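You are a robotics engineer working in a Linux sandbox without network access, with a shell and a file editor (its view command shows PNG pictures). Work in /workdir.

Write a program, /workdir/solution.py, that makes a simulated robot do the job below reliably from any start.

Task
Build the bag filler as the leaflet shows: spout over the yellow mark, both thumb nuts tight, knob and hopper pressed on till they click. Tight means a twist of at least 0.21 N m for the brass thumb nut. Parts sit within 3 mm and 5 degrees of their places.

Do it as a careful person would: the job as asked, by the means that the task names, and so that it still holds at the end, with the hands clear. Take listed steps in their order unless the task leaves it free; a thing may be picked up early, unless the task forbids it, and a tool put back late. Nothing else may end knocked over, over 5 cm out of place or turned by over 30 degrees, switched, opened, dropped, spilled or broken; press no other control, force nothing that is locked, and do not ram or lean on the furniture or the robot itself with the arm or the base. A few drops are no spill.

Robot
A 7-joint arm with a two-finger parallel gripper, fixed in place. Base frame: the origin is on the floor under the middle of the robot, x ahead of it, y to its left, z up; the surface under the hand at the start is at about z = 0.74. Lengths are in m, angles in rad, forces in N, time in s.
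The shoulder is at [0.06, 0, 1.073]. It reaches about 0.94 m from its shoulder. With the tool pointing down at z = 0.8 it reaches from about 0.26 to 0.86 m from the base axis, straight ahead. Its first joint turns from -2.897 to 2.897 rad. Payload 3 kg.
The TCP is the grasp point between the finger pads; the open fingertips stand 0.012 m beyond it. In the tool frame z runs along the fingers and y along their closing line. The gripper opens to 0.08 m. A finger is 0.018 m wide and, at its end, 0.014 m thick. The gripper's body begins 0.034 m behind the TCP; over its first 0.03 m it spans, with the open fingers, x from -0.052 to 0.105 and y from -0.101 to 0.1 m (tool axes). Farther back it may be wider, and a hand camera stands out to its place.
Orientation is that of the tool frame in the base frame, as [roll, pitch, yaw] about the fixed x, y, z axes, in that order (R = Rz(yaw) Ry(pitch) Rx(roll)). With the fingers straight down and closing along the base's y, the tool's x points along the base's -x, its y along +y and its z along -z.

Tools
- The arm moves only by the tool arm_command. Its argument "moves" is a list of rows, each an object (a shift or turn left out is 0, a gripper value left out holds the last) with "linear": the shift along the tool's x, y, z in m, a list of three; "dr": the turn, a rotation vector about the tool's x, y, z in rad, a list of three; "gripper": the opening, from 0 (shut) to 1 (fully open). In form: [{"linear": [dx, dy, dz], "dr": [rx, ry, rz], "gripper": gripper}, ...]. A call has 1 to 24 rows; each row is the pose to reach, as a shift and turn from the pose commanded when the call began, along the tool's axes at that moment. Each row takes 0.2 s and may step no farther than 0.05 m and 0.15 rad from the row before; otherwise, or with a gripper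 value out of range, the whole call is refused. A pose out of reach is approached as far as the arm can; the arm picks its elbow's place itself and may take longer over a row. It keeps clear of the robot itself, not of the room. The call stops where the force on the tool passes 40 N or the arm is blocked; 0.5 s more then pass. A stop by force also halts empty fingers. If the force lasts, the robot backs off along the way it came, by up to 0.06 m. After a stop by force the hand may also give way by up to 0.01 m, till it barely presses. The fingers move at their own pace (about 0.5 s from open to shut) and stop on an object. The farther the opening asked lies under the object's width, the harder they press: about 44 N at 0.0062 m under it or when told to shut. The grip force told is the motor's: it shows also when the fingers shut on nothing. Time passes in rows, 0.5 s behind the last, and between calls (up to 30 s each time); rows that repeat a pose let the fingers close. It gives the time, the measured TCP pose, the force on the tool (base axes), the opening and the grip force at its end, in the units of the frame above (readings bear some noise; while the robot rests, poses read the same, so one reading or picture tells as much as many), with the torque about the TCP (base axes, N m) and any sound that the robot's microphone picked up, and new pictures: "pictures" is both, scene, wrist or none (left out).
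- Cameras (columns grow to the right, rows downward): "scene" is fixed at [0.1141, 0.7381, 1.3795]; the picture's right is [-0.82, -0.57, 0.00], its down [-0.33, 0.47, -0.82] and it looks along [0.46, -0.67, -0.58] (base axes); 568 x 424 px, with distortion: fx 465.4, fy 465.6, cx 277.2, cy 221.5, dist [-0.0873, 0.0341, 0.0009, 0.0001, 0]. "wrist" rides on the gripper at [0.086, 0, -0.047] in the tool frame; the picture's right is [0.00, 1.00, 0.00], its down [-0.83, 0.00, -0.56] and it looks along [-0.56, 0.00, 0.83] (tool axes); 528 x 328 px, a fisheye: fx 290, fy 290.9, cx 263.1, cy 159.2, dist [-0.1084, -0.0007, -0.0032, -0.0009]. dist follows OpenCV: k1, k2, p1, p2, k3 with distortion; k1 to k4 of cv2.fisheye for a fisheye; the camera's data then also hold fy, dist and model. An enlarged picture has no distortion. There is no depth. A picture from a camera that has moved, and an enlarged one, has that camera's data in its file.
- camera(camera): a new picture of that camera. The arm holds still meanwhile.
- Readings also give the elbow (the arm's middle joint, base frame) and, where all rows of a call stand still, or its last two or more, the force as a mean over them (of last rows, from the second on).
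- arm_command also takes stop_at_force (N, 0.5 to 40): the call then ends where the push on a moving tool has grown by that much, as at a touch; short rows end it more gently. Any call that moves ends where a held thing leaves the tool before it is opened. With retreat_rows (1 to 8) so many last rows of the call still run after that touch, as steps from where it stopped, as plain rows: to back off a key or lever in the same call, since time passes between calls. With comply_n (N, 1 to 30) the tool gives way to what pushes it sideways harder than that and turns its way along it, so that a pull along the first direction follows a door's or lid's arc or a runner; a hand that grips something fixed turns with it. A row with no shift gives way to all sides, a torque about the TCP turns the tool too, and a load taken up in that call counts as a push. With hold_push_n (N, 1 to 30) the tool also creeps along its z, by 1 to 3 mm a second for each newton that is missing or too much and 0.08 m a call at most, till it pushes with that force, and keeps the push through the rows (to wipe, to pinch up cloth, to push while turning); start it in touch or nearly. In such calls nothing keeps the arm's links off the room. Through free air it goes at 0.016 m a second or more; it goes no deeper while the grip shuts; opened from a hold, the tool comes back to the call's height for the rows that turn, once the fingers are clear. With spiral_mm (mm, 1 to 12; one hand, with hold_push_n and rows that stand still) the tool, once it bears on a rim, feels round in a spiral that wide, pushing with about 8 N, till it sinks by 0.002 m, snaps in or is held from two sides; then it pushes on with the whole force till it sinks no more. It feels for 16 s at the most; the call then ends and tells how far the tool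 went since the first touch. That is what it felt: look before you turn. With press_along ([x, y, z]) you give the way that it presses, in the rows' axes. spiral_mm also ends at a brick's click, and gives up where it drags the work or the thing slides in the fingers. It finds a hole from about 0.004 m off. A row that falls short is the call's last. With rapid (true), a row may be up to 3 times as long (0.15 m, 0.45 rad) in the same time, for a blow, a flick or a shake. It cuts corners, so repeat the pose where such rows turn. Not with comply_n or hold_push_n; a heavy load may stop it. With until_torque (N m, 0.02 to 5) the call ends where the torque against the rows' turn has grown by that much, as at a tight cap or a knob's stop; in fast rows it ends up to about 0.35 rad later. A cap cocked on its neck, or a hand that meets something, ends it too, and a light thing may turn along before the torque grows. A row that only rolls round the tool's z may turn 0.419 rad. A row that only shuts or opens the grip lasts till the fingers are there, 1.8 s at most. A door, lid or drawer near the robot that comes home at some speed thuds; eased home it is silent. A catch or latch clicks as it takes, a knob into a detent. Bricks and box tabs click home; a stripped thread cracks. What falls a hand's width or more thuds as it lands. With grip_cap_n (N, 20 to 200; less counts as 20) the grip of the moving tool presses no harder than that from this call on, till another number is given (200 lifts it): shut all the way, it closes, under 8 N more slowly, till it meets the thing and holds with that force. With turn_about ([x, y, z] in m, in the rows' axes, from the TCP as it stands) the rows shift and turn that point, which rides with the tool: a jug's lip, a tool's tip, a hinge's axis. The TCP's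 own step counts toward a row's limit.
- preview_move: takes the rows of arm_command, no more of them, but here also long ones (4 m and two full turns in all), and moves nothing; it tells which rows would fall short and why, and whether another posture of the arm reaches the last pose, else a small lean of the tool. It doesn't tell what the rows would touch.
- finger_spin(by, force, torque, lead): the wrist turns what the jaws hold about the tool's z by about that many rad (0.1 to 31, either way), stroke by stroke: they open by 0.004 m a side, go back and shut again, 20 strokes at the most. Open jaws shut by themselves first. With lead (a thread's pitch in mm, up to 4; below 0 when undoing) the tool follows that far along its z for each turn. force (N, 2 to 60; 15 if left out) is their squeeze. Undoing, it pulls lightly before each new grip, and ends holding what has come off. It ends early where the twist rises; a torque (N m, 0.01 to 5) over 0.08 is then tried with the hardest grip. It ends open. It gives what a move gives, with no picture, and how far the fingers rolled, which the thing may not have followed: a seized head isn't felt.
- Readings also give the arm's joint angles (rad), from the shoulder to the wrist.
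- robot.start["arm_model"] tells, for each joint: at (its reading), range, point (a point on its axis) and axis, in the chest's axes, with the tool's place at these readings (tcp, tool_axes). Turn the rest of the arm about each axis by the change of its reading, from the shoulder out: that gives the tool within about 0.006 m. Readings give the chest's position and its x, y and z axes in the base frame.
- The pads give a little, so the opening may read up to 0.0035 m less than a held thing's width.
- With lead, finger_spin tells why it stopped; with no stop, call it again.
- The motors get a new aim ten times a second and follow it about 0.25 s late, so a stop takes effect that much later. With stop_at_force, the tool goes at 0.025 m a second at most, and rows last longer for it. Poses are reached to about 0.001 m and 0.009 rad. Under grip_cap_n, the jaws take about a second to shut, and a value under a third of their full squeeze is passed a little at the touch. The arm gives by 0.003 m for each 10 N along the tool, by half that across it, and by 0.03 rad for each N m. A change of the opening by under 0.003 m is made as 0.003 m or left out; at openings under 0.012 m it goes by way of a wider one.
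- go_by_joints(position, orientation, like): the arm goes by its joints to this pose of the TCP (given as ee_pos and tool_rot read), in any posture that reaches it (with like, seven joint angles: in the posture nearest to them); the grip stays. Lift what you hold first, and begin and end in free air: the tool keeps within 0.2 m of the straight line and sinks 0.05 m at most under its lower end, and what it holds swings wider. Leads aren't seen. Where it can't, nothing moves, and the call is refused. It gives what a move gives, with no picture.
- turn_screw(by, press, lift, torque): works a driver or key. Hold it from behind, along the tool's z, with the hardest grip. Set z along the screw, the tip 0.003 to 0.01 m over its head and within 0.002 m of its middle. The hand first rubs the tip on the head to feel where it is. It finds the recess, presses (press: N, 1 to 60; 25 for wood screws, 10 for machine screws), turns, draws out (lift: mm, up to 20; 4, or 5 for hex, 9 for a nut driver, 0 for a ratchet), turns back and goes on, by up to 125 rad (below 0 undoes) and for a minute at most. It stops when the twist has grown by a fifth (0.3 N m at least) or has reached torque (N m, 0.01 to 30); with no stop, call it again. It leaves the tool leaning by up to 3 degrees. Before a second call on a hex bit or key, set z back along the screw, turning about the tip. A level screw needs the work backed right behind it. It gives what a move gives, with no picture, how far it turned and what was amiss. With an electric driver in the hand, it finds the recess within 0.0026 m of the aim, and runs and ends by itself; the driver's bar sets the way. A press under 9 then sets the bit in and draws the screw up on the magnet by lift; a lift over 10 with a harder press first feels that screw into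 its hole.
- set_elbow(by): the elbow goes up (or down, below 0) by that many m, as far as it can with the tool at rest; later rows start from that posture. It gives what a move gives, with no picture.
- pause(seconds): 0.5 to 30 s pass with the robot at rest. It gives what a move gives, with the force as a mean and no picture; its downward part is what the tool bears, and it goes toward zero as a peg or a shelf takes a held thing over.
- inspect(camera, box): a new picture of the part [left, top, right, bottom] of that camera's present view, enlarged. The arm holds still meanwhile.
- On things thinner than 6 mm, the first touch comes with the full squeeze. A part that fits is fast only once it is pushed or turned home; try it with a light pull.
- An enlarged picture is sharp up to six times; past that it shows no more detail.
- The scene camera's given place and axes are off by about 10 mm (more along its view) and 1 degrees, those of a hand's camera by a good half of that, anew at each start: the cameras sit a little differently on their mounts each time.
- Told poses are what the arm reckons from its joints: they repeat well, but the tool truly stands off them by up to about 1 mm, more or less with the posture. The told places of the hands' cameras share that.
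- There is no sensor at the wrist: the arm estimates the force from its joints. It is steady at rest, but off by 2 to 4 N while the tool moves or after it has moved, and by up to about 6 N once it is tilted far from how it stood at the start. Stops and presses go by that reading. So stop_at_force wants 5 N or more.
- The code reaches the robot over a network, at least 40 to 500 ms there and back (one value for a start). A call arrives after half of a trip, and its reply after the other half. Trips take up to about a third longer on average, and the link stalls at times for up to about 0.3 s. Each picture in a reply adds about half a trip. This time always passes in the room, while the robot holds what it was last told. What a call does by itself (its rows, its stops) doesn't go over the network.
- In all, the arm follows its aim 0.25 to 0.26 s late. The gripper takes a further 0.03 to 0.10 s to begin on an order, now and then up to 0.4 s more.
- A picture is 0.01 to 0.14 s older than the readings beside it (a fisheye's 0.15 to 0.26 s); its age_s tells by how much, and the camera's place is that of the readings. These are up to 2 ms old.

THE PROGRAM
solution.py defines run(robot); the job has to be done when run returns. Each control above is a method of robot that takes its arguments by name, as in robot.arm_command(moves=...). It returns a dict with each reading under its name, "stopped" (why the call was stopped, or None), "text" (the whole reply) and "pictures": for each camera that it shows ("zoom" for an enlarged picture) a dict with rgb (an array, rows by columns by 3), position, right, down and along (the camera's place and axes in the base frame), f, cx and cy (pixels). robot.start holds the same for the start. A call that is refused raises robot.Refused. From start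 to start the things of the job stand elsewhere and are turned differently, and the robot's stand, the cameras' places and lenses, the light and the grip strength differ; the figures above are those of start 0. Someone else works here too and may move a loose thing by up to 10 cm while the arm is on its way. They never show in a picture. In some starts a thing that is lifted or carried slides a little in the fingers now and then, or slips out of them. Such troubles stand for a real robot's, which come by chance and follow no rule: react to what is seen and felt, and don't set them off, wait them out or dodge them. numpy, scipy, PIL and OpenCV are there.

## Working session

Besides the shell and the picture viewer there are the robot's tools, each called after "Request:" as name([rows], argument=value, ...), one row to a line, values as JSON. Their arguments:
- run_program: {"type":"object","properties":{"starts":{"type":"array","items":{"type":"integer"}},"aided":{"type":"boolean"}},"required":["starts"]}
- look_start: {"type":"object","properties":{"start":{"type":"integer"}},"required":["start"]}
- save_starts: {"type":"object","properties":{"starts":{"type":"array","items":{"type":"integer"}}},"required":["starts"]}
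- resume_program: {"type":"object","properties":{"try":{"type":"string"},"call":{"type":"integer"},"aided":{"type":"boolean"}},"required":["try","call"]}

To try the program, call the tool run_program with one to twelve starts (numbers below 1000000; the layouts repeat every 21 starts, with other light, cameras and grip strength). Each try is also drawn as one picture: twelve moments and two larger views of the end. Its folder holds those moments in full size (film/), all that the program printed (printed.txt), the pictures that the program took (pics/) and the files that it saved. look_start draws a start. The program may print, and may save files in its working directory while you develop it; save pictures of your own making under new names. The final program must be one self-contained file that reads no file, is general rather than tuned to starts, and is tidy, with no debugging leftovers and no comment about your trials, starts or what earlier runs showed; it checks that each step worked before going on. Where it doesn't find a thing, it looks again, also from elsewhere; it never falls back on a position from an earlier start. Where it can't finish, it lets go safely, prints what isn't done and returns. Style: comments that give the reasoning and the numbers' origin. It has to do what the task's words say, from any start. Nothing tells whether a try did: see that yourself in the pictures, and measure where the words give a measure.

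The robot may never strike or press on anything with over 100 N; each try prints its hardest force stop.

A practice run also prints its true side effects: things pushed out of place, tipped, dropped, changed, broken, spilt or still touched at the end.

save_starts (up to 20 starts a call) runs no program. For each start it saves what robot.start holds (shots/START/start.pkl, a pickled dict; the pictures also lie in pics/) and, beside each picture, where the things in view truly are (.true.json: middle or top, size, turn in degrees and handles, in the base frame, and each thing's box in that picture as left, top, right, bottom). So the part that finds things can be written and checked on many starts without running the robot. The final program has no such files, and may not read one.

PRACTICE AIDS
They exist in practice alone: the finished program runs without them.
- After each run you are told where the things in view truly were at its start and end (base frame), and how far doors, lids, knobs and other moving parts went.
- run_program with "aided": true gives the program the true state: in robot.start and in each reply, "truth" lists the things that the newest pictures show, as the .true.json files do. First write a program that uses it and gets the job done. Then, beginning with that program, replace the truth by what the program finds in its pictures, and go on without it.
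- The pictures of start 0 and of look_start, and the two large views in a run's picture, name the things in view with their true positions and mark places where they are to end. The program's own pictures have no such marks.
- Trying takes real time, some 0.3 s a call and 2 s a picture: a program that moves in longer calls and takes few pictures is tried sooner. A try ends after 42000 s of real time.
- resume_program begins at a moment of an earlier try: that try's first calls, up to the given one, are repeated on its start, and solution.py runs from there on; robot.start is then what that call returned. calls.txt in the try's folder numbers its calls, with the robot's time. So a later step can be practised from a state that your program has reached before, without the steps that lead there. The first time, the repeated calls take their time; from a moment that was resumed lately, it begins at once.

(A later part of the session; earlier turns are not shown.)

Request:
run_program(starts=[29,30,32,34,36,38,40,42,52,54,56,58])

```text
start 29: the program ran to its end; ended at 1041 s after 489 calls; force stops 0; side effects: none; picture: runs/017_start29/film.png
truly, at the start (base frame, m): filler base middle [0.574, 0.111, 0.827], turned -93.0 degrees; long sleeve middle [0.754, 0.181, 0.795], turned 94.0 degrees; short sleeve middle [0.769, 0.251, 0.753], turned 67.0 degrees; long sleeve middle [0.768, 0.002, 0.795], turned 94.0 degrees; short sleeve middle [0.695, 0.135, 0.753], turned 51.0 degrees; white slide bed middle [0.668, 0.332, 0.748], turned -3.0 degrees; steel spout middle [0.679, -0.019, 0.76], turned 92.0 degrees; green portion slide middle [0.641, -0.105, 0.756], turned 2.0 degrees; grey top plate middle [0.555, 0.433, 0.745], turned -3.0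 degrees; green hopper lid middle [0.65, -0.22, 0.756], turned -14.0 degrees; brass thumb nut middle [0.715, 0.247, 0.748], turned 101.0 degrees; brass thumb nut middle [0.753, -0.103, 0.748], turned -38.0 degrees; red slide knob middle [0.398, 0.01, 0.756], turned 141.0 degrees; hopper middle [0.8, -0.24, 0.779], turned 67.0 degrees
truly, at the end (base frame, m): filler base middle [0.566, 0.105, 0.827], turned -90.0 degrees; long sleeve middle [0.566, 0.205, 0.801], turned 96.0 degrees; short sleeve middle [0.769, 0.251, 0.753], turned 67.0 degrees; long sleeve middle [0.566, 0.205, 0.896], turned 113.0 degrees; short sleeve middle [0.695, 0.135, 0.753], turned 51.0 degrees; white slide bed middle [0.668, 0.332, 0.748], turned -3.0 degrees; steel spout middle [0.679, -0.019, 0.76], turned 92.0 degrees; green portion slide middle [0.641, -0.105, 0.756], turned 2.0 degrees; grey top plate middle [0.555, 0.433, 0.745], turned -3.0 degrees; green hopper lid middle [0.65, -0.22, 0.756], turned -14.0 degrees; brass thumb nut middle [0.715, 0.247, 0.748], turned 101.0 degrees; brass thumb nut middle [0.753, -0.103, 0.748], turned -38.0 degrees; red slide knob middle [0.398, 0.01, 0.756], turned 141.0 degrees; hopper middle [0.8, -0.24, 0.779], turned 67.0 degrees; leaflet middle [0.914, 0.113, 0.873], turned -91.0 degrees; peg board middle [0.761, 0.091, 0.755], turned -86.0 degrees
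ere is no way to grip the long sleeve. | long sleeve: the long sleeve is not where it was seen. | long sleeve: no long sleeve is to be seen. | long sleeve: no long sleeve is to be seen. | long sleeve: no long sleeve is to be seen. | long sleeve: no long sleeve is to be seen. | long sleeve: there is no way to grip the long sleeve. | Not done: long sleeve, bed, spout, short sleeve, short sleeve, slide,  | END real 3110

start 30: the program ran to its end; ended at 1181 s after 489 calls; force stops 0; side effects: none; picture: runs/017_start30/film.png
truly, at the start (base frame, m): filler base middle [0.638, 0.148, 0.827], turned -87.0 degrees; long sleeve middle [0.81, 0.245, 0.795], turned 90.0 degrees; short sleeve middle [0.753, 0.267, 0.753], turned 146.0 degrees; long sleeve middle [0.81, 0.065, 0.795], turned 90.0 degrees; short sleeve middle [0.732, 0.045, 0.753], turned -54.0 degrees; white slide bed middle [0.69, 0.35, 0.748], turned 0.0 degrees; steel spout middle [0.79, -0.001, 0.76], turned -171.0 degrees; green portion slide middle [0.645, -0.047, 0.756], turned 0.0 degrees; grey top plate middle [0.617, 0.466, 0.745], turned 17.0 degrees; green hopper lid middle [0.529, -0.231, 0.756], turned -55.0 degrees; brass thumb nut middle [0.466, 0.098, 0.748], turned -45.0 degrees; brass thumb nut middle [0.531, -0.009, 0.748], turned 91.0 degrees; red slide knob middle [0.727, 0.177, 0.756], turned 27.0 degrees; hopper middle [0.778, -0.099, 0.779], turned -178.0 degrees
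truly, at the end (base frame, m): filler base middle [0.638, 0.148, 0.827], turned -87.0 degrees; long sleeve middle [0.633, 0.248, 0.802], turned 88.0 degrees; short sleeve middle [0.753, 0.267, 0.753], turned 146.0 degrees; long sleeve middle [0.642, 0.048, 0.802], turned 94.0 degrees; short sleeve middle [0.732, 0.045, 0.753], turned -54.0 degrees; white slide bed middle [0.638, 0.148, 0.857], turned -88.0 degrees; steel spout middle [0.645, 0.191, 0.836], turned -1.0 degrees; green portion slide middle [0.645, -0.047, 0.756], turned 0.0 degrees; grey top plate middle [0.617, 0.466, 0.745], turned 17.0 degrees; green hopper lid middle [0.529, -0.231, 0.756], turned -55.0 degrees; brass thumb nut middle [0.466, 0.098, 0.748], turned -45.0 degrees; brass thumb nut middle [0.531, -0.009, 0.748], turned 91.0 degrees; red slide knob middle [0.727, 0.177, 0.756], turned 27.0 degrees; hopper middle [0.778, -0.099, 0.779], turned -178.0 degrees; leaflet middle [0.96, 0.162, 0.873], turned -92.0 degrees; peg board middle [0.81, 0.155, 0.755], turned -90.0 degrees
spout: the spout is not on its seat. | spout: no spout is to be seen. | spout: the spout is not where it was seen. | spout: no spout is to be seen. | spout: no spout is to be seen. | spout: no spout is to be seen. | spout: no spout is to be seen. | spout: there is no way to grip the spout. | Not done: spout, short sleeve, short sleeve, slide, top plate, nut, nu | END real 3457

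start 32: the program ran to its end; ended at 1279 s after 609 calls; force stops 0; side effects: none; picture: runs/017_start32/film.png
truly, at the start (base frame, m): filler base middle [0.351, 0.349, 0.827], turned -45.0 degrees; long sleeve middle [0.534, 0.636, 0.795], turned 124.0 degrees; short sleeve middle [0.429, 0.58, 0.753], turned 0.0 degrees; long sleeve middle [0.635, 0.487, 0.795], turned 124.0 degrees; short sleeve middle [0.38, 0.463, 0.753], turned -21.0 degrees; white slide bed middle [0.343, 0.619, 0.748], turned 50.0 degrees; steel spout middle [0.53, 0.464, 0.76], turned 136.0 degrees; green portion slide middle [0.595, 0.337, 0.756], turned 52.0 degrees; grey top plate middle [0.221, 0.647, 0.745], turned 55.0 degrees; green hopper lid middle [0.701, 0.167, 0.756], turned -50.0 degrees; brass thumb nut middle [0.359, 0.518, 0.748], turned 128.0 degrees; brass thumb nut middle [0.468, 0.125, 0.748], turned 37.0 degrees; red slide knob middle [0.474, 0.706, 0.756], turned -58.0 degrees; hopper middle [0.809, 0.343, 0.779], turned 153.0 degrees; grinding cone middle [0.82, 0.177, 0.783], turned -45.0 degrees
truly, at the end (base frame, m): filler base middle [0.351, 0.349, 0.827], turned -45.0 degrees; long sleeve middle [0.28, 0.419, 0.802], turned 121.0 degrees; short sleeve middle [0.422, 0.278, 0.873], turned -45.0 degrees; short sleeve middle [0.279, 0.419, 0.873], turned -176.0 degrees; white slide bed middle [0.352, 0.349, 0.857], turned -45.0 degrees; steel spout middle [0.323, 0.376, 0.837], turned 136.0 degrees; green portion slide middle [0.339, 0.338, 0.875], turned -44.0 degrees; grey top plate middle [0.311, 0.178, 0.766], turned 155.0 degrees; green hopper lid middle [0.701, 0.167, 0.756], turned -50.0 degrees; brass thumb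 nut middle [0.359, 0.518, 0.748], turned 128.0 degrees; brass thumb nut middle [0.468, 0.125, 0.748], turned 37.0 degrees; red slide knob middle [0.474, 0.706, 0.756], turned -58.0 degrees; hopper middle [0.809, 0.343, 0.779], turned 153.0 degrees
 was seen. | top plate: the top plate slipped out of the fingers. | top plate: no top plate is to be seen. | top plate: no top plate is to be seen. | top plate: no top plate is to be seen. | top plate: no top plate is to be seen. | top plate: no top plate is to be seen. | top plate: no top plate is to be seen. | top plate: no top plate is to be seen. | Not done: top plate, nut, nut, knob, hopper, lid. | END real 3756

start 34: the program ran to its end; ended at 1069 s after 582 calls; force stops 0; side effects: none; picture: runs/017_start34/film.png
truly, at the start (base frame, m): filler base middle [0.279, 0.415, 0.827], turned 41.0 degrees; long sleeve middle [0.451, 0.68, 0.795], turned 121.0 degrees; short sleeve middle [0.184, 0.848, 0.753], turned 80.0 degrees; long sleeve middle [0.544, 0.526, 0.795], turned 121.0 degrees; short sleeve middle [0.322, 0.778, 0.753], turned 38.0 degrees; white slide bed middle [0.182, 0.532, 0.748], turned 50.0 degrees; steel spout middle [0.742, 0.444, 0.76], turned 5.0 degrees; green portion slide middle [0.336, 0.266, 0.756], turned 73.0 degrees; grey top plate middle [0.19, 0.766, 0.745], turned 47.0 degrees; green hopper lid middle [0.542, 0.329, 0.756], turned -24.0 degrees; brass thumb nut middle [0.41, 0.393, 0.748], turned -140.0 degrees; brass thumb nut middle [0.372, 0.719, 0.748], turned 47.0 degrees; red slide knob middle [0.319, 0.687, 0.756], turned 30.0 degrees; hopper middle [0.631, 0.473, 0.779], turned 137.0 degrees; peg board middle [0.497, 0.603, 0.755], turned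 -59.0 degrees
truly, at the end (base frame, m): filler base middle [0.279, 0.415, 0.827], turned 41.0 degrees; long sleeve middle [0.355, 0.48, 0.801], turned 126.0 degrees; short sleeve middle [0.354, 0.48, 0.872], turned -66.0 degrees; long sleeve middle [0.203, 0.35, 0.801], turned 124.0 degrees; short sleeve middle [0.203, 0.35, 0.872], turned 170.0 degrees; white slide bed middle [0.279, 0.415, 0.857], turned 40.0 degrees; steel spout middle [0.248, 0.389, 0.837], turned -110.0 degrees; green portion slide middle [0.29, 0.403, 0.875], turned 40.0 degrees; grey top plate middle [0.278, 0.416, 0.891], turned 41.0 degrees; green hopper lid middle [0.279, 0.415, 0.973], turned 2.0 degrees; brass thumb nut middle [0.203, 0.35, 0.904], turned 157.0 degrees; brass thumb nut middle [0.355, 0.48, 0.904], turned 43.0 degrees; red slide knob middle [0.327, 0.399, 0.893], turned 42.0 degrees; hopper middle [0.278, 0.416, 0.925], turned 167.0 degrees
long sleeve: the long sleeve slipped out of the fingers. | long sleeve: there is no way to grip the long sleeve. | The bag filler is built. | END real 4336

start 36: the program ran to its end; ended at 991 s after 467 calls; force stops 0; side effects: none; picture: runs/017_start36/film.png
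truly, at the start (base frame, m): filler base middle [0.228, 0.536, 0.827], turned 116.0 degrees; long sleeve middle [0.392, 0.756, 0.795], turned 135.0 degrees; short sleeve middle [0.247, 0.725, 0.753], turned -91.0 degrees; long sleeve middle [0.52, 0.629, 0.795], turned 135.0 degrees; short sleeve middle [0.455, 0.599, 0.753], turned 14.0 degrees; white slide bed middle [0.205, 0.771, 0.748], turned 45.0 degrees; steel spout middle [0.643, 0.454, 0.76], turned 105.0 degrees; green portion slide middle [0.439, 0.463, 0.756], turned 42.0 degrees; grey top plate middle [0.099, 0.8, 0.745], turned 57.0 degrees; green hopper lid middle [0.408, 0.279, 0.756], turned -129.0 degrees; brass thumb nut middle [0.338, 0.649, 0.748], turned -118.0 degrees; brass thumb nut middle [0.542, 0.376, 0.748], turned -98.0 degrees; red slide knob middle [0.385, 0.599, 0.756], turned -34.0 degrees; hopper middle [0.62, 0.572, 0.779], turned 142.0 degrees
truly, at the end (base frame, m): filler base middle [0.229, 0.536, 0.827], turned 116.0 degrees; long sleeve middle [0.185, 0.626, 0.801], turned -177.0 degrees; short sleeve middle [0.185, 0.625, 0.872], turned -166.0 degrees; long sleeve middle [0.273, 0.446, 0.801], turned 139.0 degrees; short sleeve middle [0.273, 0.446, 0.872], turned 25.0 degrees; white slide bed middle [0.229, 0.536, 0.857], turned 116.0 degrees; steel spout middle [0.247, 0.5, 0.837], turned 86.0 degrees; green portion slide middle [0.246, 0.542, 0.875], turned 116.0 degrees; grey top plate middle [0.229, 0.536, 0.891], turned 116.0 degrees; green hopper lid middle [0.229, 0.536, 0.973], turned -103.0 degrees; brass thumb nut middle [0.272, 0.446, 0.904], turned 150.0 degrees; brass thumb nut middle [0.185, 0.625, 0.904], turned -77.0 degrees; red slide knob middle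 [0.259, 0.577, 0.893], turned 20.0 degrees; hopper middle [0.229, 0.536, 0.925], turned 155.0 degrees
The bag filler is built. | END real 4304

start 38: the program ran to its end; ended at 766 s after 404 calls; force stops 18, the hardest at 59 N; side effects: filler nut1 on the floor; picture: runs/017_start38/film.png
truly, at the start (base frame, m): filler base middle [0.457, 0.274, 0.827], turned 21.0 degrees; long sleeve middle [0.736, 0.328, 0.795], turned 89.0 degrees; short sleeve middle [0.696, 0.095, 0.753], turned -2.0 degrees; long sleeve middle [0.733, 0.148, 0.795], turned 89.0 degrees; short sleeve middle [0.728, -0.015, 0.753], turned 107.0 degrees; white slide bed middle [0.592, 0.434, 0.748], turned -3.0 degrees; steel spout middle [0.582, 0.001, 0.76], turned -47.0 degrees; green portion slide middle [0.517, -0.198, 0.756], turned -72.0 degrees; grey top plate middle [0.572, 0.535, 0.745], turned -5.0 degrees; green hopper lid middle [0.644, -0.134, 0.756], turned 173.0 degrees; brass thumb nut middle [0.478, -0.042, 0.748], turned -1.0 degrees; brass thumb nut middle [0.637, 0.141, 0.748], turned 1.0 degrees; red slide knob middle [0.583, 0.1, 0.756], turned 128.0 degrees; hopper middle [0.864, -0.086, 0.779], turned 178.0 degrees; grinding cone middle [0.655, -0.255, 0.783], turned -90.0 degrees; wooden mill drawer middle [0.596, -0.355, 0.762], turned -90.0 degrees
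truly, at the end (base frame, m): filler base middle [0.457, 0.275, 0.827], turned 21.0 degrees; long sleeve middle [0.551, 0.309, 0.801], turned 81.0 degrees; long sleeve middle [0.364, 0.239, 0.801], turned 97.0 degrees; white slide bed middle [0.457, 0.274, 0.857], turned 21.0 degrees; steel spout middle [0.42, 0.26, 0.837], turned -6.0 degrees; green portion slide middle [0.463, 0.258, 0.875], turned 20.0 degrees; grey top plate middle [0.457, 0.275, 0.891], turned -159.0 degrees; green hopper lid middle [0.644, -0.134, 0.756], turned 173.0 degrees; brass thumb nut middle [0.364, 0.24, 0.904], turned 22.0 degrees; red slide knob middle [0.583, 0.1, 0.756], turned 128.0 degrees; hopper middle [0.864, -0.086, 0.779], turned 178.0 degrees; iron crank middle [0.62, -0.686, 0.751], turned -90.0 degrees; red mill body middle [0.621, -0.52, 0.832], turned -90.0 degrees; wooden mill drawer middle [0.596, -0.355, 0.762], turned -90.0 degrees; toothed ring middle [0.73, -0.38, 0.755], turned -70.0 degrees; leaflet middle [0.919, -0.52, 0.873], turned -90.0 degrees
as stopped on its way. | nut: the arm was stopped on its way. | nut: the arm was stopped on its way. | nut: the arm was stopped on its way. | nut: the arm was stopped on its way. | nut: the arm was stopped on its way. | nut: the arm was stopped on its way. | nut: the arm was stopped on its way. | The hand could not be put out of the way: the arm was stopped on its w | Not done: nut, knob, hopper, lid. | END real 3009

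start 40: the program ran to its end; ended at 892 s after 474 calls; force stops 0; side effects: none; picture: runs/017_start40/film.png
truly, at the start (base frame, m): filler base middle [0.555, 0.11, 0.827], turned -103.0 degrees; long sleeve middle [0.76, 0.195, 0.795], turned 90.0 degrees; short sleeve middle [0.792, 0.293, 0.753], turned 169.0 degrees; long sleeve middle [0.76, 0.015, 0.795], turned 90.0 degrees; short sleeve middle [0.753, -0.039, 0.753], turned 171.0 degrees; white slide bed middle [0.598, 0.31, 0.748], turned -10.0 degrees; steel spout middle [0.681, -0.018, 0.76], turned 105.0 degrees; green portion slide middle [0.6, -0.135, 0.756], turned -145.0 degrees; grey top plate middle [0.702, 0.428, 0.745], turned -9.0 degrees; green hopper lid middle [0.552, -0.284, 0.756], turned 1.0 degrees; brass thumb nut middle [0.675, 0.156, 0.748], turned -42.0 degrees; brass thumb nut middle [0.698, 0.068, 0.748], turned -48.0 degrees; red slide knob middle [0.651, -0.244, 0.756], turned 23.0 degrees; hopper middle [0.747, -0.125, 0.779], turned 98.0 degrees; grinding cone middle [0.655, -0.355, 0.783], turned -90.0 degrees
truly, at the end (base frame, m): filler base middle [0.555, 0.111, 0.827], turned -103.0 degrees; long sleeve middle [0.576, 0.208, 0.801], turned 86.0 degrees; short sleeve middle [0.576, 0.209, 0.872], turned -129.0 degrees; long sleeve middle [0.534, 0.013, 0.801], turned 91.0 degrees; white slide bed middle [0.555, 0.11, 0.857], turned -102.0 degrees; steel spout middle [0.563, 0.15, 0.838], turned -177.0 degrees; green portion slide middle [0.539, 0.116, 0.875], turned -102.0 degrees; grey top plate middle [0.555, 0.111, 0.891], turned 77.0 degrees; green hopper lid middle [0.555, 0.112, 0.973], turned 48.0 degrees; brass thumb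 nut middle [0.577, 0.208, 0.904], turned -159.0 degrees; brass thumb nut middle [0.533, 0.013, 0.904], turned -94.0 degrees; red slide knob middle [0.507, 0.096, 0.893], turned -3.0 degrees; hopper middle [0.555, 0.111, 0.925], turned 132.0 degrees; peg board middle [0.76, 0.105, 0.755], turned -90.0 degrees
The bag filler is built. | END real 4038

start 42: the program ran to its end; ended at 1079 s after 480 calls; force stops 0; side effects: none; picture: runs/017_start42/film.png
truly, at the start (base frame, m): filler base middle [0.579, 0.159, 0.827], turned -89.0 degrees; long sleeve middle [0.76, 0.245, 0.795], turned 90.0 degrees; short sleeve middle [0.801, 0.44, 0.764], turned 34.0 degrees; long sleeve middle [0.76, 0.065, 0.795], turned 90.0 degrees; short sleeve middle [0.492, 0.182, 0.753], turned 154.0 degrees; white slide bed middle [0.565, 0.345, 0.748], turned -2.0 degrees; steel spout middle [0.698, 0.0, 0.76], turned 95.0 degrees; green portion slide middle [0.543, -0.084, 0.756], turned -27.0 degrees; grey top plate middle [0.69, 0.442, 0.745], turned 11.0 degrees; green hopper lid middle [0.514, -0.261, 0.756], turned -48.0 degrees; brass thumb nut middle [0.682, 0.197, 0.748], turned -133.0 degrees; brass thumb nut middle [0.662, -0.072, 0.748], turned -15.0 degrees; red slide knob middle [0.696, 0.093, 0.756], turned 82.0 degrees; hopper middle [0.709, -0.165, 0.779], turned -175.0 degrees; grinding cone middle [0.655, -0.305, 0.783], turned -90.0 degrees; wooden mill drawer middle [0.596, -0.405, 0.762], turned -90.0 degrees
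truly, at the end (base frame, m): filler base middle [0.579, 0.159, 0.827], turned -89.0 degrees; long sleeve middle [0.576, 0.259, 0.801], turned 97.0 degrees; white slide bed middle [0.58, 0.159, 0.857], turned -88.0 degrees; steel spout middle [0.579, 0.199, 0.837], turned 151.0 degrees; green portion slide middle [0.563, 0.159, 0.875], turned -88.0 degrees; grey top plate middle [0.579, 0.159, 0.891], turned 92.0 degrees; green hopper lid middle [0.579, 0.16, 0.973], turned -1.0 degrees; brass thumb nut middle [0.577, 0.259, 0.904], turned 95.0 degrees; brass thumb nut middle [0.581, 0.059, 0.904], turned 73.0 degrees; red slide knob middle [0.537, 0.132, 0.893], turned -82.0 degrees; hopper middle [0.579, 0.159, 0.925], turned -143.0 degrees; peg board middle [0.76, 0.155, 0.755], turned -90.0 degrees; leaflet middle [0.902, 0.162, 0.873], turned -90.0 degrees
The bag filler is built. | END real 4691

start 52: the program ran to its end; ended at 1314 s after 635 calls; force stops 1, the hardest at 40 N; side effects: none; picture: runs/017_start52/film.png
truly, at the start (base frame, m): filler base middle [0.575, 0.205, 0.827], turned -90.0 degrees; long sleeve middle [0.761, 0.248, 0.795], turned 89.0 degrees; short sleeve middle [0.759, 0.466, 0.749], turned -173.0 degrees; long sleeve middle [0.758, 0.068, 0.795], turned 89.0 degrees; short sleeve middle [0.474, 0.136, 0.753], turned 154.0 degrees; white slide bed middle [0.585, 0.432, 0.748], turned 0.0 degrees; steel spout middle [0.655, 0.025, 0.76], turned 90.0 degrees; green portion slide middle [0.529, -0.026, 0.756], turned 3.0 degrees; grey top plate middle [0.698, 0.516, 0.745], turned -4.0 degrees; green hopper lid middle [0.494, -0.183, 0.756], turned 129.0 degrees; brass thumb nut middle [0.699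, 0.278, 0.748], turned -103.0 degrees; brass thumb nut middle [0.667, 0.133, 0.748], turned 156.0 degrees; red slide knob middle [0.681, -0.148, 0.756], turned -102.0 degrees; hopper middle [0.79, -0.119, 0.779], turned -176.0 degrees
truly, at the end (base frame, m): filler base middle [0.574, 0.205, 0.827], turned -90.0 degrees; long sleeve middle [0.575, 0.105, 0.801], turned 103.0 degrees; white slide bed middle [0.574, 0.206, 0.857], turned -90.0 degrees; steel spout middle [0.574, 0.245, 0.838], turned 47.0 degrees; green portion slide middle [0.558, 0.206, 0.875], turned -90.0 degrees; grey top plate middle [0.575, 0.206, 0.891], turned -90.0 degrees; green hopper lid middle [0.575, 0.205, 0.973], turned 173.0 degrees; brass thumb nut middle [0.574, 0.305, 0.904], turned 136.0 degrees; brass thumb nut middle [0.575, 0.105, 0.904], turned 26.0 degrees; red slide knob middle [0.531, 0.18, 0.893], turned -117.0 degrees; hopper middle [0.575, 0.206, 0.925], turned -147.0 degrees; peg board middle [0.759, 0.158, 0.755], turned -91.0 degrees; leaflet middle [0.905, 0.224, 0.873], turned -89.0 degrees
bed: the bed is not where it was seen. | short sleeve: the arm was stopped on its way. | short sleeve: the short sleeve is not where it was seen. | The bag filler is built. | END real 5876

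start 54: the program ran to its end; ended at 939 s after 461 calls; force stops 0; side effects: none; picture: runs/017_start54/film.png
truly, at the start (base frame, m): filler base middle [0.575, 0.305, 0.827], turned -90.0 degrees; long sleeve middle [0.777, 0.458, 0.795], turned 85.0 degrees; short sleeve middle [0.761, 0.421, 0.761], turned 12.0 degrees; long sleeve middle [0.76, 0.279, 0.795], turned 85.0 degrees; short sleeve middle [0.656, 0.637, 0.763], turned 176.0 degrees; white slide bed middle [0.499, 0.499, 0.748], turned 12.0 degrees; steel spout middle [0.631, -0.014, 0.76], turned 103.0 degrees; green portion slide middle [0.614, 0.111, 0.756], turned 180.0 degrees; grey top plate middle [0.584, 0.612, 0.745], turned 6.0 degrees; green hopper lid middle [0.417, 0.049, 0.756], turned -86.0 degrees; brass thumb nut middle [0.699, 0.437, 0.748], turned -148.0 degrees; brass thumb nut middle [0.683, 0.335, 0.748], turned 38.0 degrees; red slide knob middle [0.456, 0.241, 0.756], turned -179.0 degrees; hopper middle [0.852, 0.024, 0.779], turned 109.0 degrees
truly, at the end (base frame, m): filler base middle [0.575, 0.306, 0.827], turned -90.0 degrees; long sleeve middle [0.575, 0.405, 0.801], turned 135.0 degrees; long sleeve middle [0.575, 0.206, 0.801], turned 95.0 degrees; white slide bed middle [0.575, 0.305, 0.857], turned -90.0 degrees; steel spout middle [0.575, 0.345, 0.837], turned 90.0 degrees; green portion slide middle [0.558, 0.307, 0.875], turned -90.0 degrees; grey top plate middle [0.575, 0.305, 0.891], turned -90.0 degrees; green hopper lid middle [0.576, 0.306, 0.973], turned -71.0 degrees; brass thumb nut middle [0.575, 0.406, 0.904], turned 110.0 degrees; brass thumb nut middle [0.575, 0.206, 0.904], turned -94.0 degrees; red slide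 knob middle [0.531, 0.281, 0.893], turned 166.0 degrees; hopper middle [0.575, 0.305, 0.925], turned 139.0 degrees; peg board middle [0.768, 0.369, 0.755], turned -95.0 degrees
The bag filler is built. | END real 4063

start 56: the program ran to its end; ended at 1100 s after 523 calls; force stops 0; side effects: none; picture: runs/017_start56/film.png
truly, at the start (base frame, m): filler base middle [0.398, 0.559, 0.827], turned -44.0 degrees; long sleeve middle [0.445, 0.737, 0.795], turned 141.0 degrees; short sleeve middle [0.175, 0.757, 0.764], turned 4.0 degrees; long sleeve middle [0.585, 0.624, 0.795], turned 141.0 degrees; short sleeve middle [0.658, 0.521, 0.753], turned 63.0 degrees; white slide bed middle [0.306, 0.74, 0.748], turned 49.0 degrees; steel spout middle [0.579, 0.473, 0.76], turned -171.0 degrees; green portion slide middle [0.441, 0.31, 0.756], turned -15.0 degrees; grey top plate middle [0.207, 0.759, 0.745], turned 46.0 degrees; green hopper lid middle [0.661, 0.257, 0.756], turned 128.0 degrees; brass thumb nut middle [0.349, 0.421, 0.748], turned 67.0 degrees; brass thumb nut middle [0.413, 0.668, 0.748], turned 144.0 degrees; red slide knob middle [0.514, 0.566, 0.756], turned -49.0 degrees; hopper middle [0.763, 0.476, 0.779], turned 63.0 degrees
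truly, at the end (base frame, m): filler base middle [0.397, 0.558, 0.827], turned -44.0 degrees; long sleeve middle [0.325, 0.628, 0.801], turned -164.0 degrees; long sleeve middle [0.469, 0.489, 0.801], turned 168.0 degrees; short sleeve middle [0.47, 0.489, 0.872], turned 95.0 degrees; white slide bed middle [0.397, 0.558, 0.857], turned -44.0 degrees; steel spout middle [0.368, 0.586, 0.837], turned 136.0 degrees; green portion slide middle [0.384, 0.547, 0.875], turned -44.0 degrees; grey top plate middle [0.398, 0.558, 0.891], turned 136.0 degrees; green hopper lid middle [0.398, 0.558, 0.973], turned 158.0 degrees; brass thumb nut middle [0.469, 0.489, 0.904], turned 79.0 degrees; brass thumb nut middle [0.326, 0.628, 0.904], turned 10.0 degrees; red slide knob middle [0.384, 0.51, 0.893], turned 130.0 degrees; hopper middle [0.398, 0.558, 0.925], turned 76.0 degrees; peg board middle [0.515, 0.681, 0.755], turned -39.0 degrees; leaflet middle [0.63, 0.782, 0.873], turned -46.0 degrees
short sleeve: what the fingers felt was not the short sleeve. | The bag filler is built. | END real 4533

start 58: the program ran to its end; ended at 1057 s after 552 calls; force stops 0; side effects: none; picture: runs/017_start58/film.png
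truly, at the start (base frame, m): filler base middle [0.238, 0.475, 0.827], turned -122.0 degrees; long sleeve middle [0.41, 0.75, 0.795], turned 135.0 degrees; short sleeve middle [0.483, 0.593, 0.753], turned -159.0 degrees; long sleeve middle [0.536, 0.622, 0.795], turned 135.0 degrees; short sleeve middle [0.51, 0.376, 0.753], turned -31.0 degrees; white slide bed middle [0.254, 0.752, 0.748], turned -131.0 degrees; steel spout middle [0.497, 0.525, 0.76], turned 119.0 degrees; green portion slide middle [0.396, 0.423, 0.756], turned 39.0 degrees; grey top plate middle [0.199, 0.827, 0.745], turned 47.0 degrees; green hopper lid middle [0.439, 0.268, 0.756], turned -96.0 degrees; brass thumb nut middle [0.273, 0.675, 0.748], turned 48.0 degrees; brass thumb nut middle [0.433, 0.613, 0.748], turned 150.0 degrees; red slide knob middle [0.34, 0.71, 0.756], turned 117.0 degrees; hopper middle [0.587, 0.471, 0.779], turned 111.0 degrees
truly, at the end (base frame, m): filler base middle [0.238, 0.476, 0.827], turned -123.0 degrees; long sleeve middle [0.185, 0.393, 0.801], turned -176.0 degrees; short sleeve middle [0.293, 0.56, 0.872], turned -149.0 degrees; long sleeve middle [0.293, 0.56, 0.801], turned 156.0 degrees; short sleeve middle [0.184, 0.393, 0.872], turned 12.0 degrees; white slide bed middle [0.238, 0.476, 0.857], turned -123.0 degrees; steel spout middle [0.26, 0.509, 0.838], turned -162.0 degrees; green portion slide middle [0.224, 0.484, 0.875], turned -123.0 degrees; grey top plate middle [0.238, 0.477, 0.891], turned -123.0 degrees; green hopper lid middle [0.238, 0.477, 0.973], turned 7.0 degrees; brass thumb nut middle [0.293, 0.561, 0.904], turned 90.0 degrees; brass thumb nut middle [0.184, 0.392, 0.904], turned -139.0 degrees; red slide knob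 middle [0.187, 0.477, 0.893], turned 145.0 degrees; hopper middle [0.238, 0.477, 0.925], turned -84.0 degrees
hopper: the hopper is not where it was seen. | The bag filler is built. | END real 4697
```

```bash
cd /workdir
cp -r src dev/src_b2; sed -n 1,40p runs/017_start29/log.txt | cut -c1-330; echo ------; grep -n -A16 "^SPOUT" runs/017_start30/log.txt | head -40 | cut -c1-330
```

```text
SURVEY call 53 sim 85 cpu 55 real 413 [-0.3 1.7 -3.1 -3.3 -1.9 20.6] bed[668 331 748]r1.4 top[555 432 745]r1.5 sli[641 -105 756]r1.4 hop[799 -240 779]r1.7 lid[649 -220 756]r1.7 spo[678 -19 760]r1.7 nut[752 -103 748]r1.8 nut[715 246 748]r1.8 kno[398 10 756]r1.8 lon[768 1 796]r1.6 lon[753 181 796]r1.5 sho[695 134 754]r1.6 sho[769 
LONG SLEEVE call 53 sim 85 cpu 55 real 413
   plan 3.08 [0.0 -0.0] 36 629 [0.0 0.0 93.0] 0 #-1
   hover [0.4 1.5 -0.3] 0.867 0.748 0 #0
   grip 19.1 31.7 [1.0 -0.2 1.6] [0.3 0.9 -0.3 -1.6 -2.0 1.6] #1
   first [-0.2 0.0 0.2 0.0 -0.8 -0.0] 0.622 0.352 #4
   look base [0.2 0.4 -0.7 -0.0 -0.0 4.0] 0.836 #5
   host [0.2 0.2 -0.0 -0.0 -0.0 2.3] #6
   slide [0.1 -0.2 0.2 0.0 0.1 -0.0] 0.635 0.249 #9
     > 76 arm_command stopped in row 5: FORCE
     > 77 arm_command stopped in row 3: FORCE
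     > 78 arm_command stopped in row 3: FORCE
     > 79 arm_command stopped in row 6: the held thing left the tool; the commanded pose is now the measured one
Trouble with the long sleeve: the arm was stopped on its way.
SURVEY call 125 sim 226 cpu 131 real 860 [-0.3 1.7 -3.1 -3.3 -1.9 20.6] bed[668 332 748]r1.4 top[555 433 745]r1.5 sli[641 -105 756]r1.5 hop[799 -240 779]r1.7 lid[649 -220 756]r1.8 spo[678 -19 760]r1.7 nut[752 -103 748]r1.8 nut[715 247 748]r1.8 kno[398 10 756]r1.7 lon[767 1 796]r1.4 sho[769 251 754]r1.6 sho[695 135 754]r1.6 bas[5
LONG SLEEVE call 125 sim 226 cpu 131 real 860
   plan 3.08 [0.0 -0.0] 36 620 [0.0 0.0 93.0] 0 #9
   hover [0.4 1.3 -0.6] 0.858 0.748 0 #10
   grip 19.3 32.3 [0.1 2.2 1.4] [0.7 -0.0 0.1 3.6 2.0 6.8] #11
   first [-0.5 0.5 0.3 0.0 -2.1 -0.0] 0.878 0.941 #14
   look base [-1.2 -1.0 -0.4 -0.0 -0.0 3.5] 0.802 #15
   host [-1.2 -1.1 -0.0 -0.0 -0.0 3.0] #16
   slide [-0.2 0.4 -0.2 -0.0 1.4 -0.0] 0.893 0.494 #19
     > 147 arm_command stopped in row 17: FORCE
     > 148 arm_command stopped in row 3: FORCE
     > 149 arm_command stopped in row 3: FORCE
   down [0.3 1.0 95.0] [0.6 2.2 3.2] #19
   look long sleeve [-0.3 -0.8 -0.9 -0.0 0.0 0.0] 0.62 #20
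   check [0.8 -1.4 -0.0 -0.0 0.0 0.0] #21
LONG SLEEVE call 153 sim 300 cpu 141 real 1053
Trouble with the long sleeve: no long sleeve is to be seen.
     > 197 go_by_joints 
SURVEY call 201 sim 375 cpu 208 real 1299 [-0.3 1.7 -3.1 -3.3 -1.9 20.6] bed[668 332 748]r1.3 top[555 432 745]r1.4 sli[641 -105 756]r1.5 hop[799 -240 779]r1.7 lid[649 -220 756]r1.8 spo[678 -18 760]r1.7 nut[753 -103 748]r1.8 nut[715 247 748]r1.7 kno[398 10 756]r1.8 lon[825 64 750]L90r0.9 sho[769 251 754]r1.6 sho[695 135 754]r1.6 
LONG SLEEVE call 201 sim 375 cpu 208 real 1299
Trouble with the long sleeve: there is no way to grip the long sleeve.
SURVEY call 244 sim 471 cpu 277 real 1578 [-0.3 1.7 -3.1 -3.3 -1.9 20.6] bed[668 332 748]r1.4 top[555 432 745]r1.5 sli[640 -105 756]r1.5 hop[799 -240 779]r1.7 lid[649 -220 756]r1.8 spo[678 -18 760]r1.7 nut[715 247 748]r1.8 nut[752 -103 748]r1.8 kno[397 11 756]r1.7 lon[518 -727 803]L11r1.1 sho[769 251 754]r1.6 sho[695 135 754]r1.
LONG SLEEVE call 244 sim 471 cpu 277 real 1578
   aside long sleeve [341.0 -437.6] [-16.3 -0.3 -5.0] 11.3 0 0 0.618 #21
   hover [4.1 -4.7 -3.8] 0.286 0.755 11.3 #22
Trouble with the long sleeve: the long sleeve is not where it was seen.
------
35:SPOUT call 129 sim 286 cpu 72 real 1005
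36-   plan 2.43 [-10.0 -10.0] 21 632 [0.0 0.0 42.0] 0 #35
37-   hover [-0.1 -0.6 -0.1] 0.987 0.74 8.54e-07 #36
38-   grip 38.6 43.7 [-0.6 0.1 1.5] [0.0 0.5 0.2 5.5 -1.5 -0.6] #37
39-   first [-0.0 -0.3 -0.0 0.0 -0.6 -0.0] 0.965 0.277 #40
40-   look bed [-0.3 -0.2 -0.8 0.0 0.0 5.3] 0.847 #41
41-   host [-0.0 0.5 -0.0 0.0 0.0 5.5] #42
42-   slide [-0.6 0.6 0.2 0.0 -1.5 -0.0] 0.89 0.895 #45
43-   down [0.0 -1.0 21.0] [-0.4 -0.5 0.2] #45
44-   look spout [5.4 -2.2 1.8 0.0 -0.0 -0.0] 0.291 #46
45-   look spout [1.3 9.1 3.9 -0.0 0.0 -0.0] 0.311 #47
46-   caught [3.9 9.9 1.4 153.1 -70.2 -0.0] 0.359 #48
47-Trouble with the spout: the spout is not on its seat.
48-SURVEY call 205 sim 438 cpu 152 real 1447 [5.4 5.4 -9.8 -2.5 4.4 -2.2] top[617 467 745]r1.6 sli[645 -47 756]r1.5 hop[778 -98 779]r1.7 lid[529 -231 756]r1.8 nut[466 99 748]r1.8 nut[531 -9 748]r1.8 kno[727 178 756]r1.8 sho[733 46 754]r1.6 sho[753 268 754]r1.6 bas[638 149 828]r0.0 lon[634 249 801]r1.5 lon[642 49 801]r1.5 bed[638
49:SPOUT call 205 sim 438 cpu 152 real 1447
50-Trouble with the spout: no spout is to be seen.
51-SURVEY call 252 sim 557 cpu 245 real 1782 [5.4 5.4 -9.8 -2.5 4.4 -2.2] top[617 467 745]r1.6 sli[645 -46 756]r1.5 hop[778 -98 779]r1.7 lid[529 -230 756]r1.7 spo[469 102 764]L165r1.0 nut[531 -9 748]r1.8 nut[600 -754 748]r1.0 kno[727 178 756]r1.7 sho[753 268 754]r1.6 sho[733 46 754]r1.6 bas[638 149 828]r0.0 lon[634 249 801]r1.5 
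52:SPOUT call 252 sim 557 cpu 245 real 1782
53-   aside spout [428.4 155.8] [48.5 -10.4 -17.6] 165 82 20 6.69 #48
54-   hover [-6.0 5.2 -9.3] 0.245 0.74 165 #49
55-Trouble with the spout: the spout is not where it was seen.
56-     > 276 go_by_joints 
57-SURVEY call 300 sim 681 cpu 336 real 2135 [5.4 5.4 -9.8 -2.5 4.4 -2.2] top[617 467 745]r1.6 sli[645 -46 756]r1.5 hop[778 -98 779]r1.7 lid[528 -231 756]r1.8 nut[466 99 748]r1.8 nut[531 -9 748]r1.8 kno[727 178 756]r1.7 sho[733 46 754]r1.6 sho[753 268 754]r1.6 bas[638 149 828]r0.0 lon[634 249 801]r1.5 lon[642 49 801]r1.5 bed[638
58:SPOUT call 300 sim 681 cpu 336 real 2135
59-Trouble with the spout: no spout is to be seen.
60-     > 345 go_by_joints 
61-SURVEY call 349 sim 802 cpu 406 real 2453 [5.4 5.4 -9.8 -2.5 4.4 -2.2] top[617 467 745]r1.6 sli[645 -47 756]r1.5 hop[778 -98 779]r1.7 lid[529 -231 756]r1.7 nut[466 99 748]r1.9 nut[531 -9 748]r1.8 kno[727 178 756]r1.7 sho[753 268 754]r1.6 sho[733 46 754]r1.6 bas[638 149 828]r0.0 lon[634 249 801]r1.5 lon[642 49 801]r1.5 bed[638
62:SPOUT call 349 sim 802 cpu 406 real 2453
63-Trouble with the spout: no spout is to be seen.
64-SURVEY call 396 sim 919 cpu 462 real 2747 [5.4 5.4 -9.8 -2.5 4.4 -2.2] top[617 467 745]r1.6 sli[645 -47 756]r1.5 hop[778 -98 779]r1.7 lid[528 -231 756]r1.7 nut[466 99 748]r1.8 nut[531 -9 748]r1.8 kno[727 178 756]r1.7 sho[733 46 754]r1.6 sho[753 268 754]r1.6 bas[638 149 828]r0.0 lon[634 249 801]r1.5 lon[642 49 801]r1.5 bed[638
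65:SPOUT call 396 sim 919 cpu 462 real 2747
66-Trouble with the spout: no spout is to be seen.
67-     > 437 go_by_joints 
68-SURVEY call 441 sim 1033 cpu 530 real 3063 [5.4 5.4 -9.8 -2.5 4.4 -2.2] top[617 467 745]r1.7 sli[645 -46 756]r1.5 hop[778 -98 779]r1.7 lid[528 -230 756]r1.8 nut[466 99 748]r1.9 nut[531 -9 748]r1.8 kno[727 178 756]r1.7 sho[733 46 754]r1.6 sho[753 268 754]r1.6 bas[638 149 828]r0.0 lon[634 249 801]r1.5 lon[642 49 801]r1.5 bed[63
69:SPOUT call 441 sim 1033 cpu 530 real 3063
70-Trouble with the spout: no spout is to be seen.
71-SURVEY call 488 sim 1149 cpu 591 real 3393 [5.4 5.4 -9.8 -2.5 4.4 -2.2] top[617 467 745]r1.6 sli[645 -46 756]r1.5 hop[778 -98 779]r1.7 lid[529 -231 756]r1.8 spo[613 41 763]L98r1.1 nut[466 99 748]r1.8 nut[531 -9 748]r1.8 kno[727 178 756]r1.8 sho[733 46 754]r1.6 sho[753 268 754]r1.6 bas[638 149 828]r0.0 lon[634 249 801]r1.5 lon
72:SPOUT call 488 sim 1149 cpu 591 real 3393
73-Trouble with the spout: there is no way to grip the spout.
74-Not done: spout, short sleeve, short sleeve, slide, top plate, nut, nut, knob, hopper, lid.
```

```bash
cd /workdir && grep -n -A22 "^TOP" runs/017_start32/log.txt | head -30 | cut -c1-300; grep Trouble runs/017_start32/log.txt | head -3; echo ------; grep -n -A50 "^NUT" runs/017_start38/log.txt | grep -v stroke | head -48 | cut -c1-300
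```

```text
87:TOP PLATE call 271 sim 519 cpu 142 real 1765
88-   plan 0.0447 [-0.0 0.0] 0 589 [-0.0 -0.0 13.5] 0 #87
89-   hover [-0.5 0.5 -0.0] 0.993 0.74 0 #88
90-   grip 51.8 36.6 [2.2 1.5 2.2] [-0.1 0.3 -0.0 -1.6 -0.0 2.5] #89
91-   first [-0.1 -0.5 0.0 0.0 0.0 -2.5] 1 0.801 #92
92-     > 283 arm_command heard: thud | stopped in row 21: the held thing left the tool; the commanded pose is now the measured one
93-Trouble with the top plate: the top plate slipped out of the fingers.
94-SURVEY call 328 sim 616 cpu 192 real 2059 [-2.5 -0.5 -0.7 -6.1 -1.0 13.6] hop[809 343 779]r1.6 lid[702 167 756]r1.8 nut[469 125 748]r1.8 nut[360 518 748]r1.8 kno[475 706 756]r1.8 bas[351 349 828]r0.0 lon[280 419 802]r1.3 lon[423 278 802]r1.6 bed[351 349 857]r1.5 spo[323 377 837]r1.7 sho[280 419 8
95:TOP PLATE call 328 sim 616 cpu 192 real 2059
96-Trouble with the top plate: no top plate is to be seen.
97-     > 349 go_by_joints 
98-SURVEY call 372 sim 718 cpu 243 real 2314 [-2.5 -0.5 -0.7 -6.1 -1.0 13.6] hop[810 343 779]r1.6 lid[702 166 756]r1.8 nut[360 518 748]r1.9 nut[469 125 748]r1.8 kno[475 706 756]r1.7 bas[351 349 828]r0.0 lon[280 419 802]r1.3 lon[423 278 802]r1.6 bed[351 349 857]r1.5 spo[323 377 837]r1.7 sho[280 419 8
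99:TOP PLATE call 372 sim 718 cpu 243 real 2314
100-Trouble with the top plate: no top plate is to be seen.
101-     > 395 go_by_joints 
102-SURVEY call 420 sim 824 cpu 288 real 2582 [-2.5 -0.5 -0.7 -6.1 -1.0 13.6] hop[809 343 779]r1.6 lid[702 167 756]r1.8 nut[469 125 748]r1.8 nut[360 518 748]r1.8 kno[476 706 756]r1.8 bas[351 349 828]r0.0 lon[280 419 802]r1.3 lon[423 278 802]r1.6 bed[351 349 857]r1.5 spo[323 377 837]r1.7 sho[280 419 
103:TOP PLATE call 420 sim 824 cpu 288 real 2582
104-Trouble with the top plate: no top plate is to be seen.
105-     > 441 go_by_joints 
106-SURVEY call 468 sim 932 cpu 334 real 2862 [-2.5 -0.5 -0.7 -6.1 -1.0 13.6] hop[810 343 779]r1.6 lid[702 166 756]r1.8 nut[360 518 748]r1.8 nut[469 125 748]r1.8 kno[476 706 756]r1.7 bas[351 349 828]r0.0 lon[280 419 802]r1.3 lon[423 278 802]r1.6 bed[351 349 857]r1.5 spo[323 377 837]r1.7 sho[280 419 
107:TOP PLATE call 468 sim 932 cpu 334 real 2862
108-Trouble with the top plate: no top plate is to be seen.
109-     > 489 go_by_joints 
110-SURVEY call 512 sim 1032 cpu 382 real 3129 [-2.5 -0.5 -0.7 -6.1 -1.0 13.6] hop[811 343 779]r1.6 lid[702 167 756]r1.7 nut[469 125 748]r1.9 nut[360 518 748]r1.8 kno[475 706 756]r1.8 bas[351 349 828]r0.0 lon[280 419 802]r1.3 lon[423 278 802]r1.6 bed[351 349 857]r1.5 spo[323 377 837]r1.7 sho[280 419
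111:TOP PLATE call 512 sim 1032 cpu 382 real 3129
112-Trouble with the top plate: no top plate is to be seen.
113-     > 533 go_by_joints 
114-SURVEY call 560 sim 1139 cpu 433 real 3427 [-2.5 -0.5 -0.7 -6.1 -1.0 13.6] hop[810 343 779]r1.7 lid[702 167 756]r1.8 nut[360 518 748]r1.9 nut[469 125 748]r1.8 kno[475 706 756]r1.7 bas[351 349 828]r0.0 lon[280 419 802]r1.3 lon[423 278 802]r1.6 bed[351 349 857]r1.5 spo[323 377 837]r1.7 sho[280 419
115:TOP PLATE call 560 sim 1139 cpu 433 real 3427
116-Trouble with the top plate: no top plate is to be seen.
Trouble with the bed: the bed is not where it was seen.
Trouble with the top plate: the top plate slipped out of the fingers.
Trouble with the top plate: no top plate is to be seen.
------
98:NUT call 254 sim 460 cpu 109 real 1690
99-   plan 4.46e-05 [0.0 0.0] 0 517 [0.0 -0.0 17.0] 0 #98
100-   hover [0.0 -0.6 -0.1] 0.826 0.74 0 #99
101-   grip 29.1 48.1 [-0.3 0.8 -0.9] [-0.3 -0.8 0.5 -3.6 -2.0 -5.4] #100
102-   first [0.0 0.4 0.4 0.0 1.0 0.0] 1 0.625 #103
103-   look base [1.0 1.2 -2.3 -0.0 -0.0 -3.8] 0.852 #104
104-   host [-0.1 -0.3 -0.0 -0.0 -0.0 -3.9] #105
105-     > 268 arm_command heard: thud | stopped in row 5: the held thing left the tool; the commanded pose is now the measured one
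106-Trouble with the nut: the nut slipped out of the fingers.
107-     > 269 arm_command heard: thud, thud, thud
108-     > 270 arm_command heard: thud
109-     > 314 go_by_joints 
110-SURVEY call 316 sim 561 cpu 172 real 2008 [0.4 3.8 -8.3 1.8 -8.7 6.0] hop[863 -86 779]r1.6 lid[643 -133 756]r1.8 nut[477 -42 748]r1.8 nut[550 -705 748]r1.2 kno[582 100 756]r1.9 bas[457 275 828]r0.0 lon[364 239 801]r1.5 lon[551 310 801]r1.5 bed[457 275 857]r1.4 spo[420 260 837]r1.7 sho[364 239 87
111:NUT call 316 sim 561 cpu 172 real 2008
112-   plan 0.00024 [-0.0 0.0] 0 349 [0.0 -0.0 17.0] 0 #105
113-   hover [-0.1 -0.4 -0.1] 0.819 0.74 0 #106
114-   grip 28.4 47.6 [0.5 -0.4 -0.6] [-0.0 0.4 -0.9 6.6 -5.0 5.8] #107
115-   first [0.2 0.3 0.4 -0.0 1.0 0.0] 0.957 0.559 #110
116-   look base [0.8 1.5 -2.2 -0.0 -0.0 -3.3] 0.86 #111
117-   host [-0.2 -0.1 -0.0 -0.0 -0.0 -1.7] #112
118-   slide [-0.5 0.2 -0.4 -0.0 0.8 0.0] 0.966 0.616 #115
119-     > 338 arm_command stopped in row 3: FORCE
120-   down [0.3 -0.2 0.3] [1.6 -0.1 -0.5] #115
121-   look nut [-0.5 -0.3 0.4 -0.0 0.0 -0.0] 0.835 #116
122-   check [-0.3 0.1 0.0 -0.0 0.0 -0.0] #117
130-     > 364 arm_command stopped in row 14: the torque grew by the amount asked; the commanded pose is now the measured one
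132-     > 367 arm_command stopped in row 8: the torque grew by the amount asked; the commanded pose is now the measured one
133-     > 370 arm_command stopped in row 10: the torque grew by the amount asked; the commanded pose is now the measured one
134-   look nut [-0.9 0.1 0.0 -0.0 0.0 -0.0] 0.726 #118
135-   check [-0.9 0.2 -0.0 -0.0 0.0 -0.0] #119
136:NUT call 374 sim 722 cpu 177 real 2900
137-   plan 1.66 [25.0 25.0] 0 711 [0.0 -0.0 17.0] 0 #119
138-   hover [0.1 -1.2 2.4] 0.766 0.74 0 #120
139-   grip 30 48.6 [2.0 -1.4 -1.7] [0.1 -0.4 -0.3 1.8 3.7 1.6] #121
140-   first [0.2 0.2 0.1 0.0 0.9 0.0] 0.849 0.344 #124
141-     > 387 arm_command stops so far: 1, the hardest at 52 N | stopped in row 4: the force on the tool passed its limit at 52 N (the readings are from after the stop); the commanded pose is now the measured one
142-     > 388 arm_command stops so far: 2, the hardest at 52 N | stopped in row 2: the force on the tool passed its limit at 42 N (the readings are from after the stop); the commanded pose is now the measured one
143-Trouble with the nut: the arm was stopped on its way.
144-     > 389 arm_command stops so far: 3, the hardest at 52 N | stopped in row 3: the force on the tool passed its limit at 47 N (the readings are from after the stop); the commanded pose is now the measured one
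145-     > 390 arm_command stops so far: 4, the hardest at 52 N | stopped in row 2: the force on the tool passed its limit at 44 N (the readings are from after the stop); the commanded pose is now the measured one
146-Trouble with the nut: the arm was stopped on its way.
147-     > 391 arm_command stops so far: 5, the hardest at 52 N | stopped in row 3: the force on the tool passed its limit at 48 N (the readings are from after the stop); the commanded pose is now the measured one
148-     > 392 arm_command stops so far: 6, the hardest at 52 N | stopped in row 2: the force on the tool passed its limit at 41 N (the readings are from after the stop); the commanded pose is now the measured one
149-Trouble with the nut: the arm was stopped on its way.
150-     > 393 arm_command stops so far: 7, the hardest at 52 N | stopped in row 3: the force on the tool passed its limit at 47 N (the readings are from after the stop); the commanded pose is now the measured one
151-     > 394 arm_command stops so far: 8, the hardest at 59 N | stopped in row 2: the force on the tool passed its limit at 59 N (the readings are from after the stop); the commanded pose is now the measured one
152-Trouble with the nut: the arm was stopped on its way.
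153-     > 395 arm_command stops so far: 9, the hardest at 59 N | stopped in row 3: the force on the tool passed its limit at 47 N (the readings are from after the stop); the commanded pose is now the measured one
```

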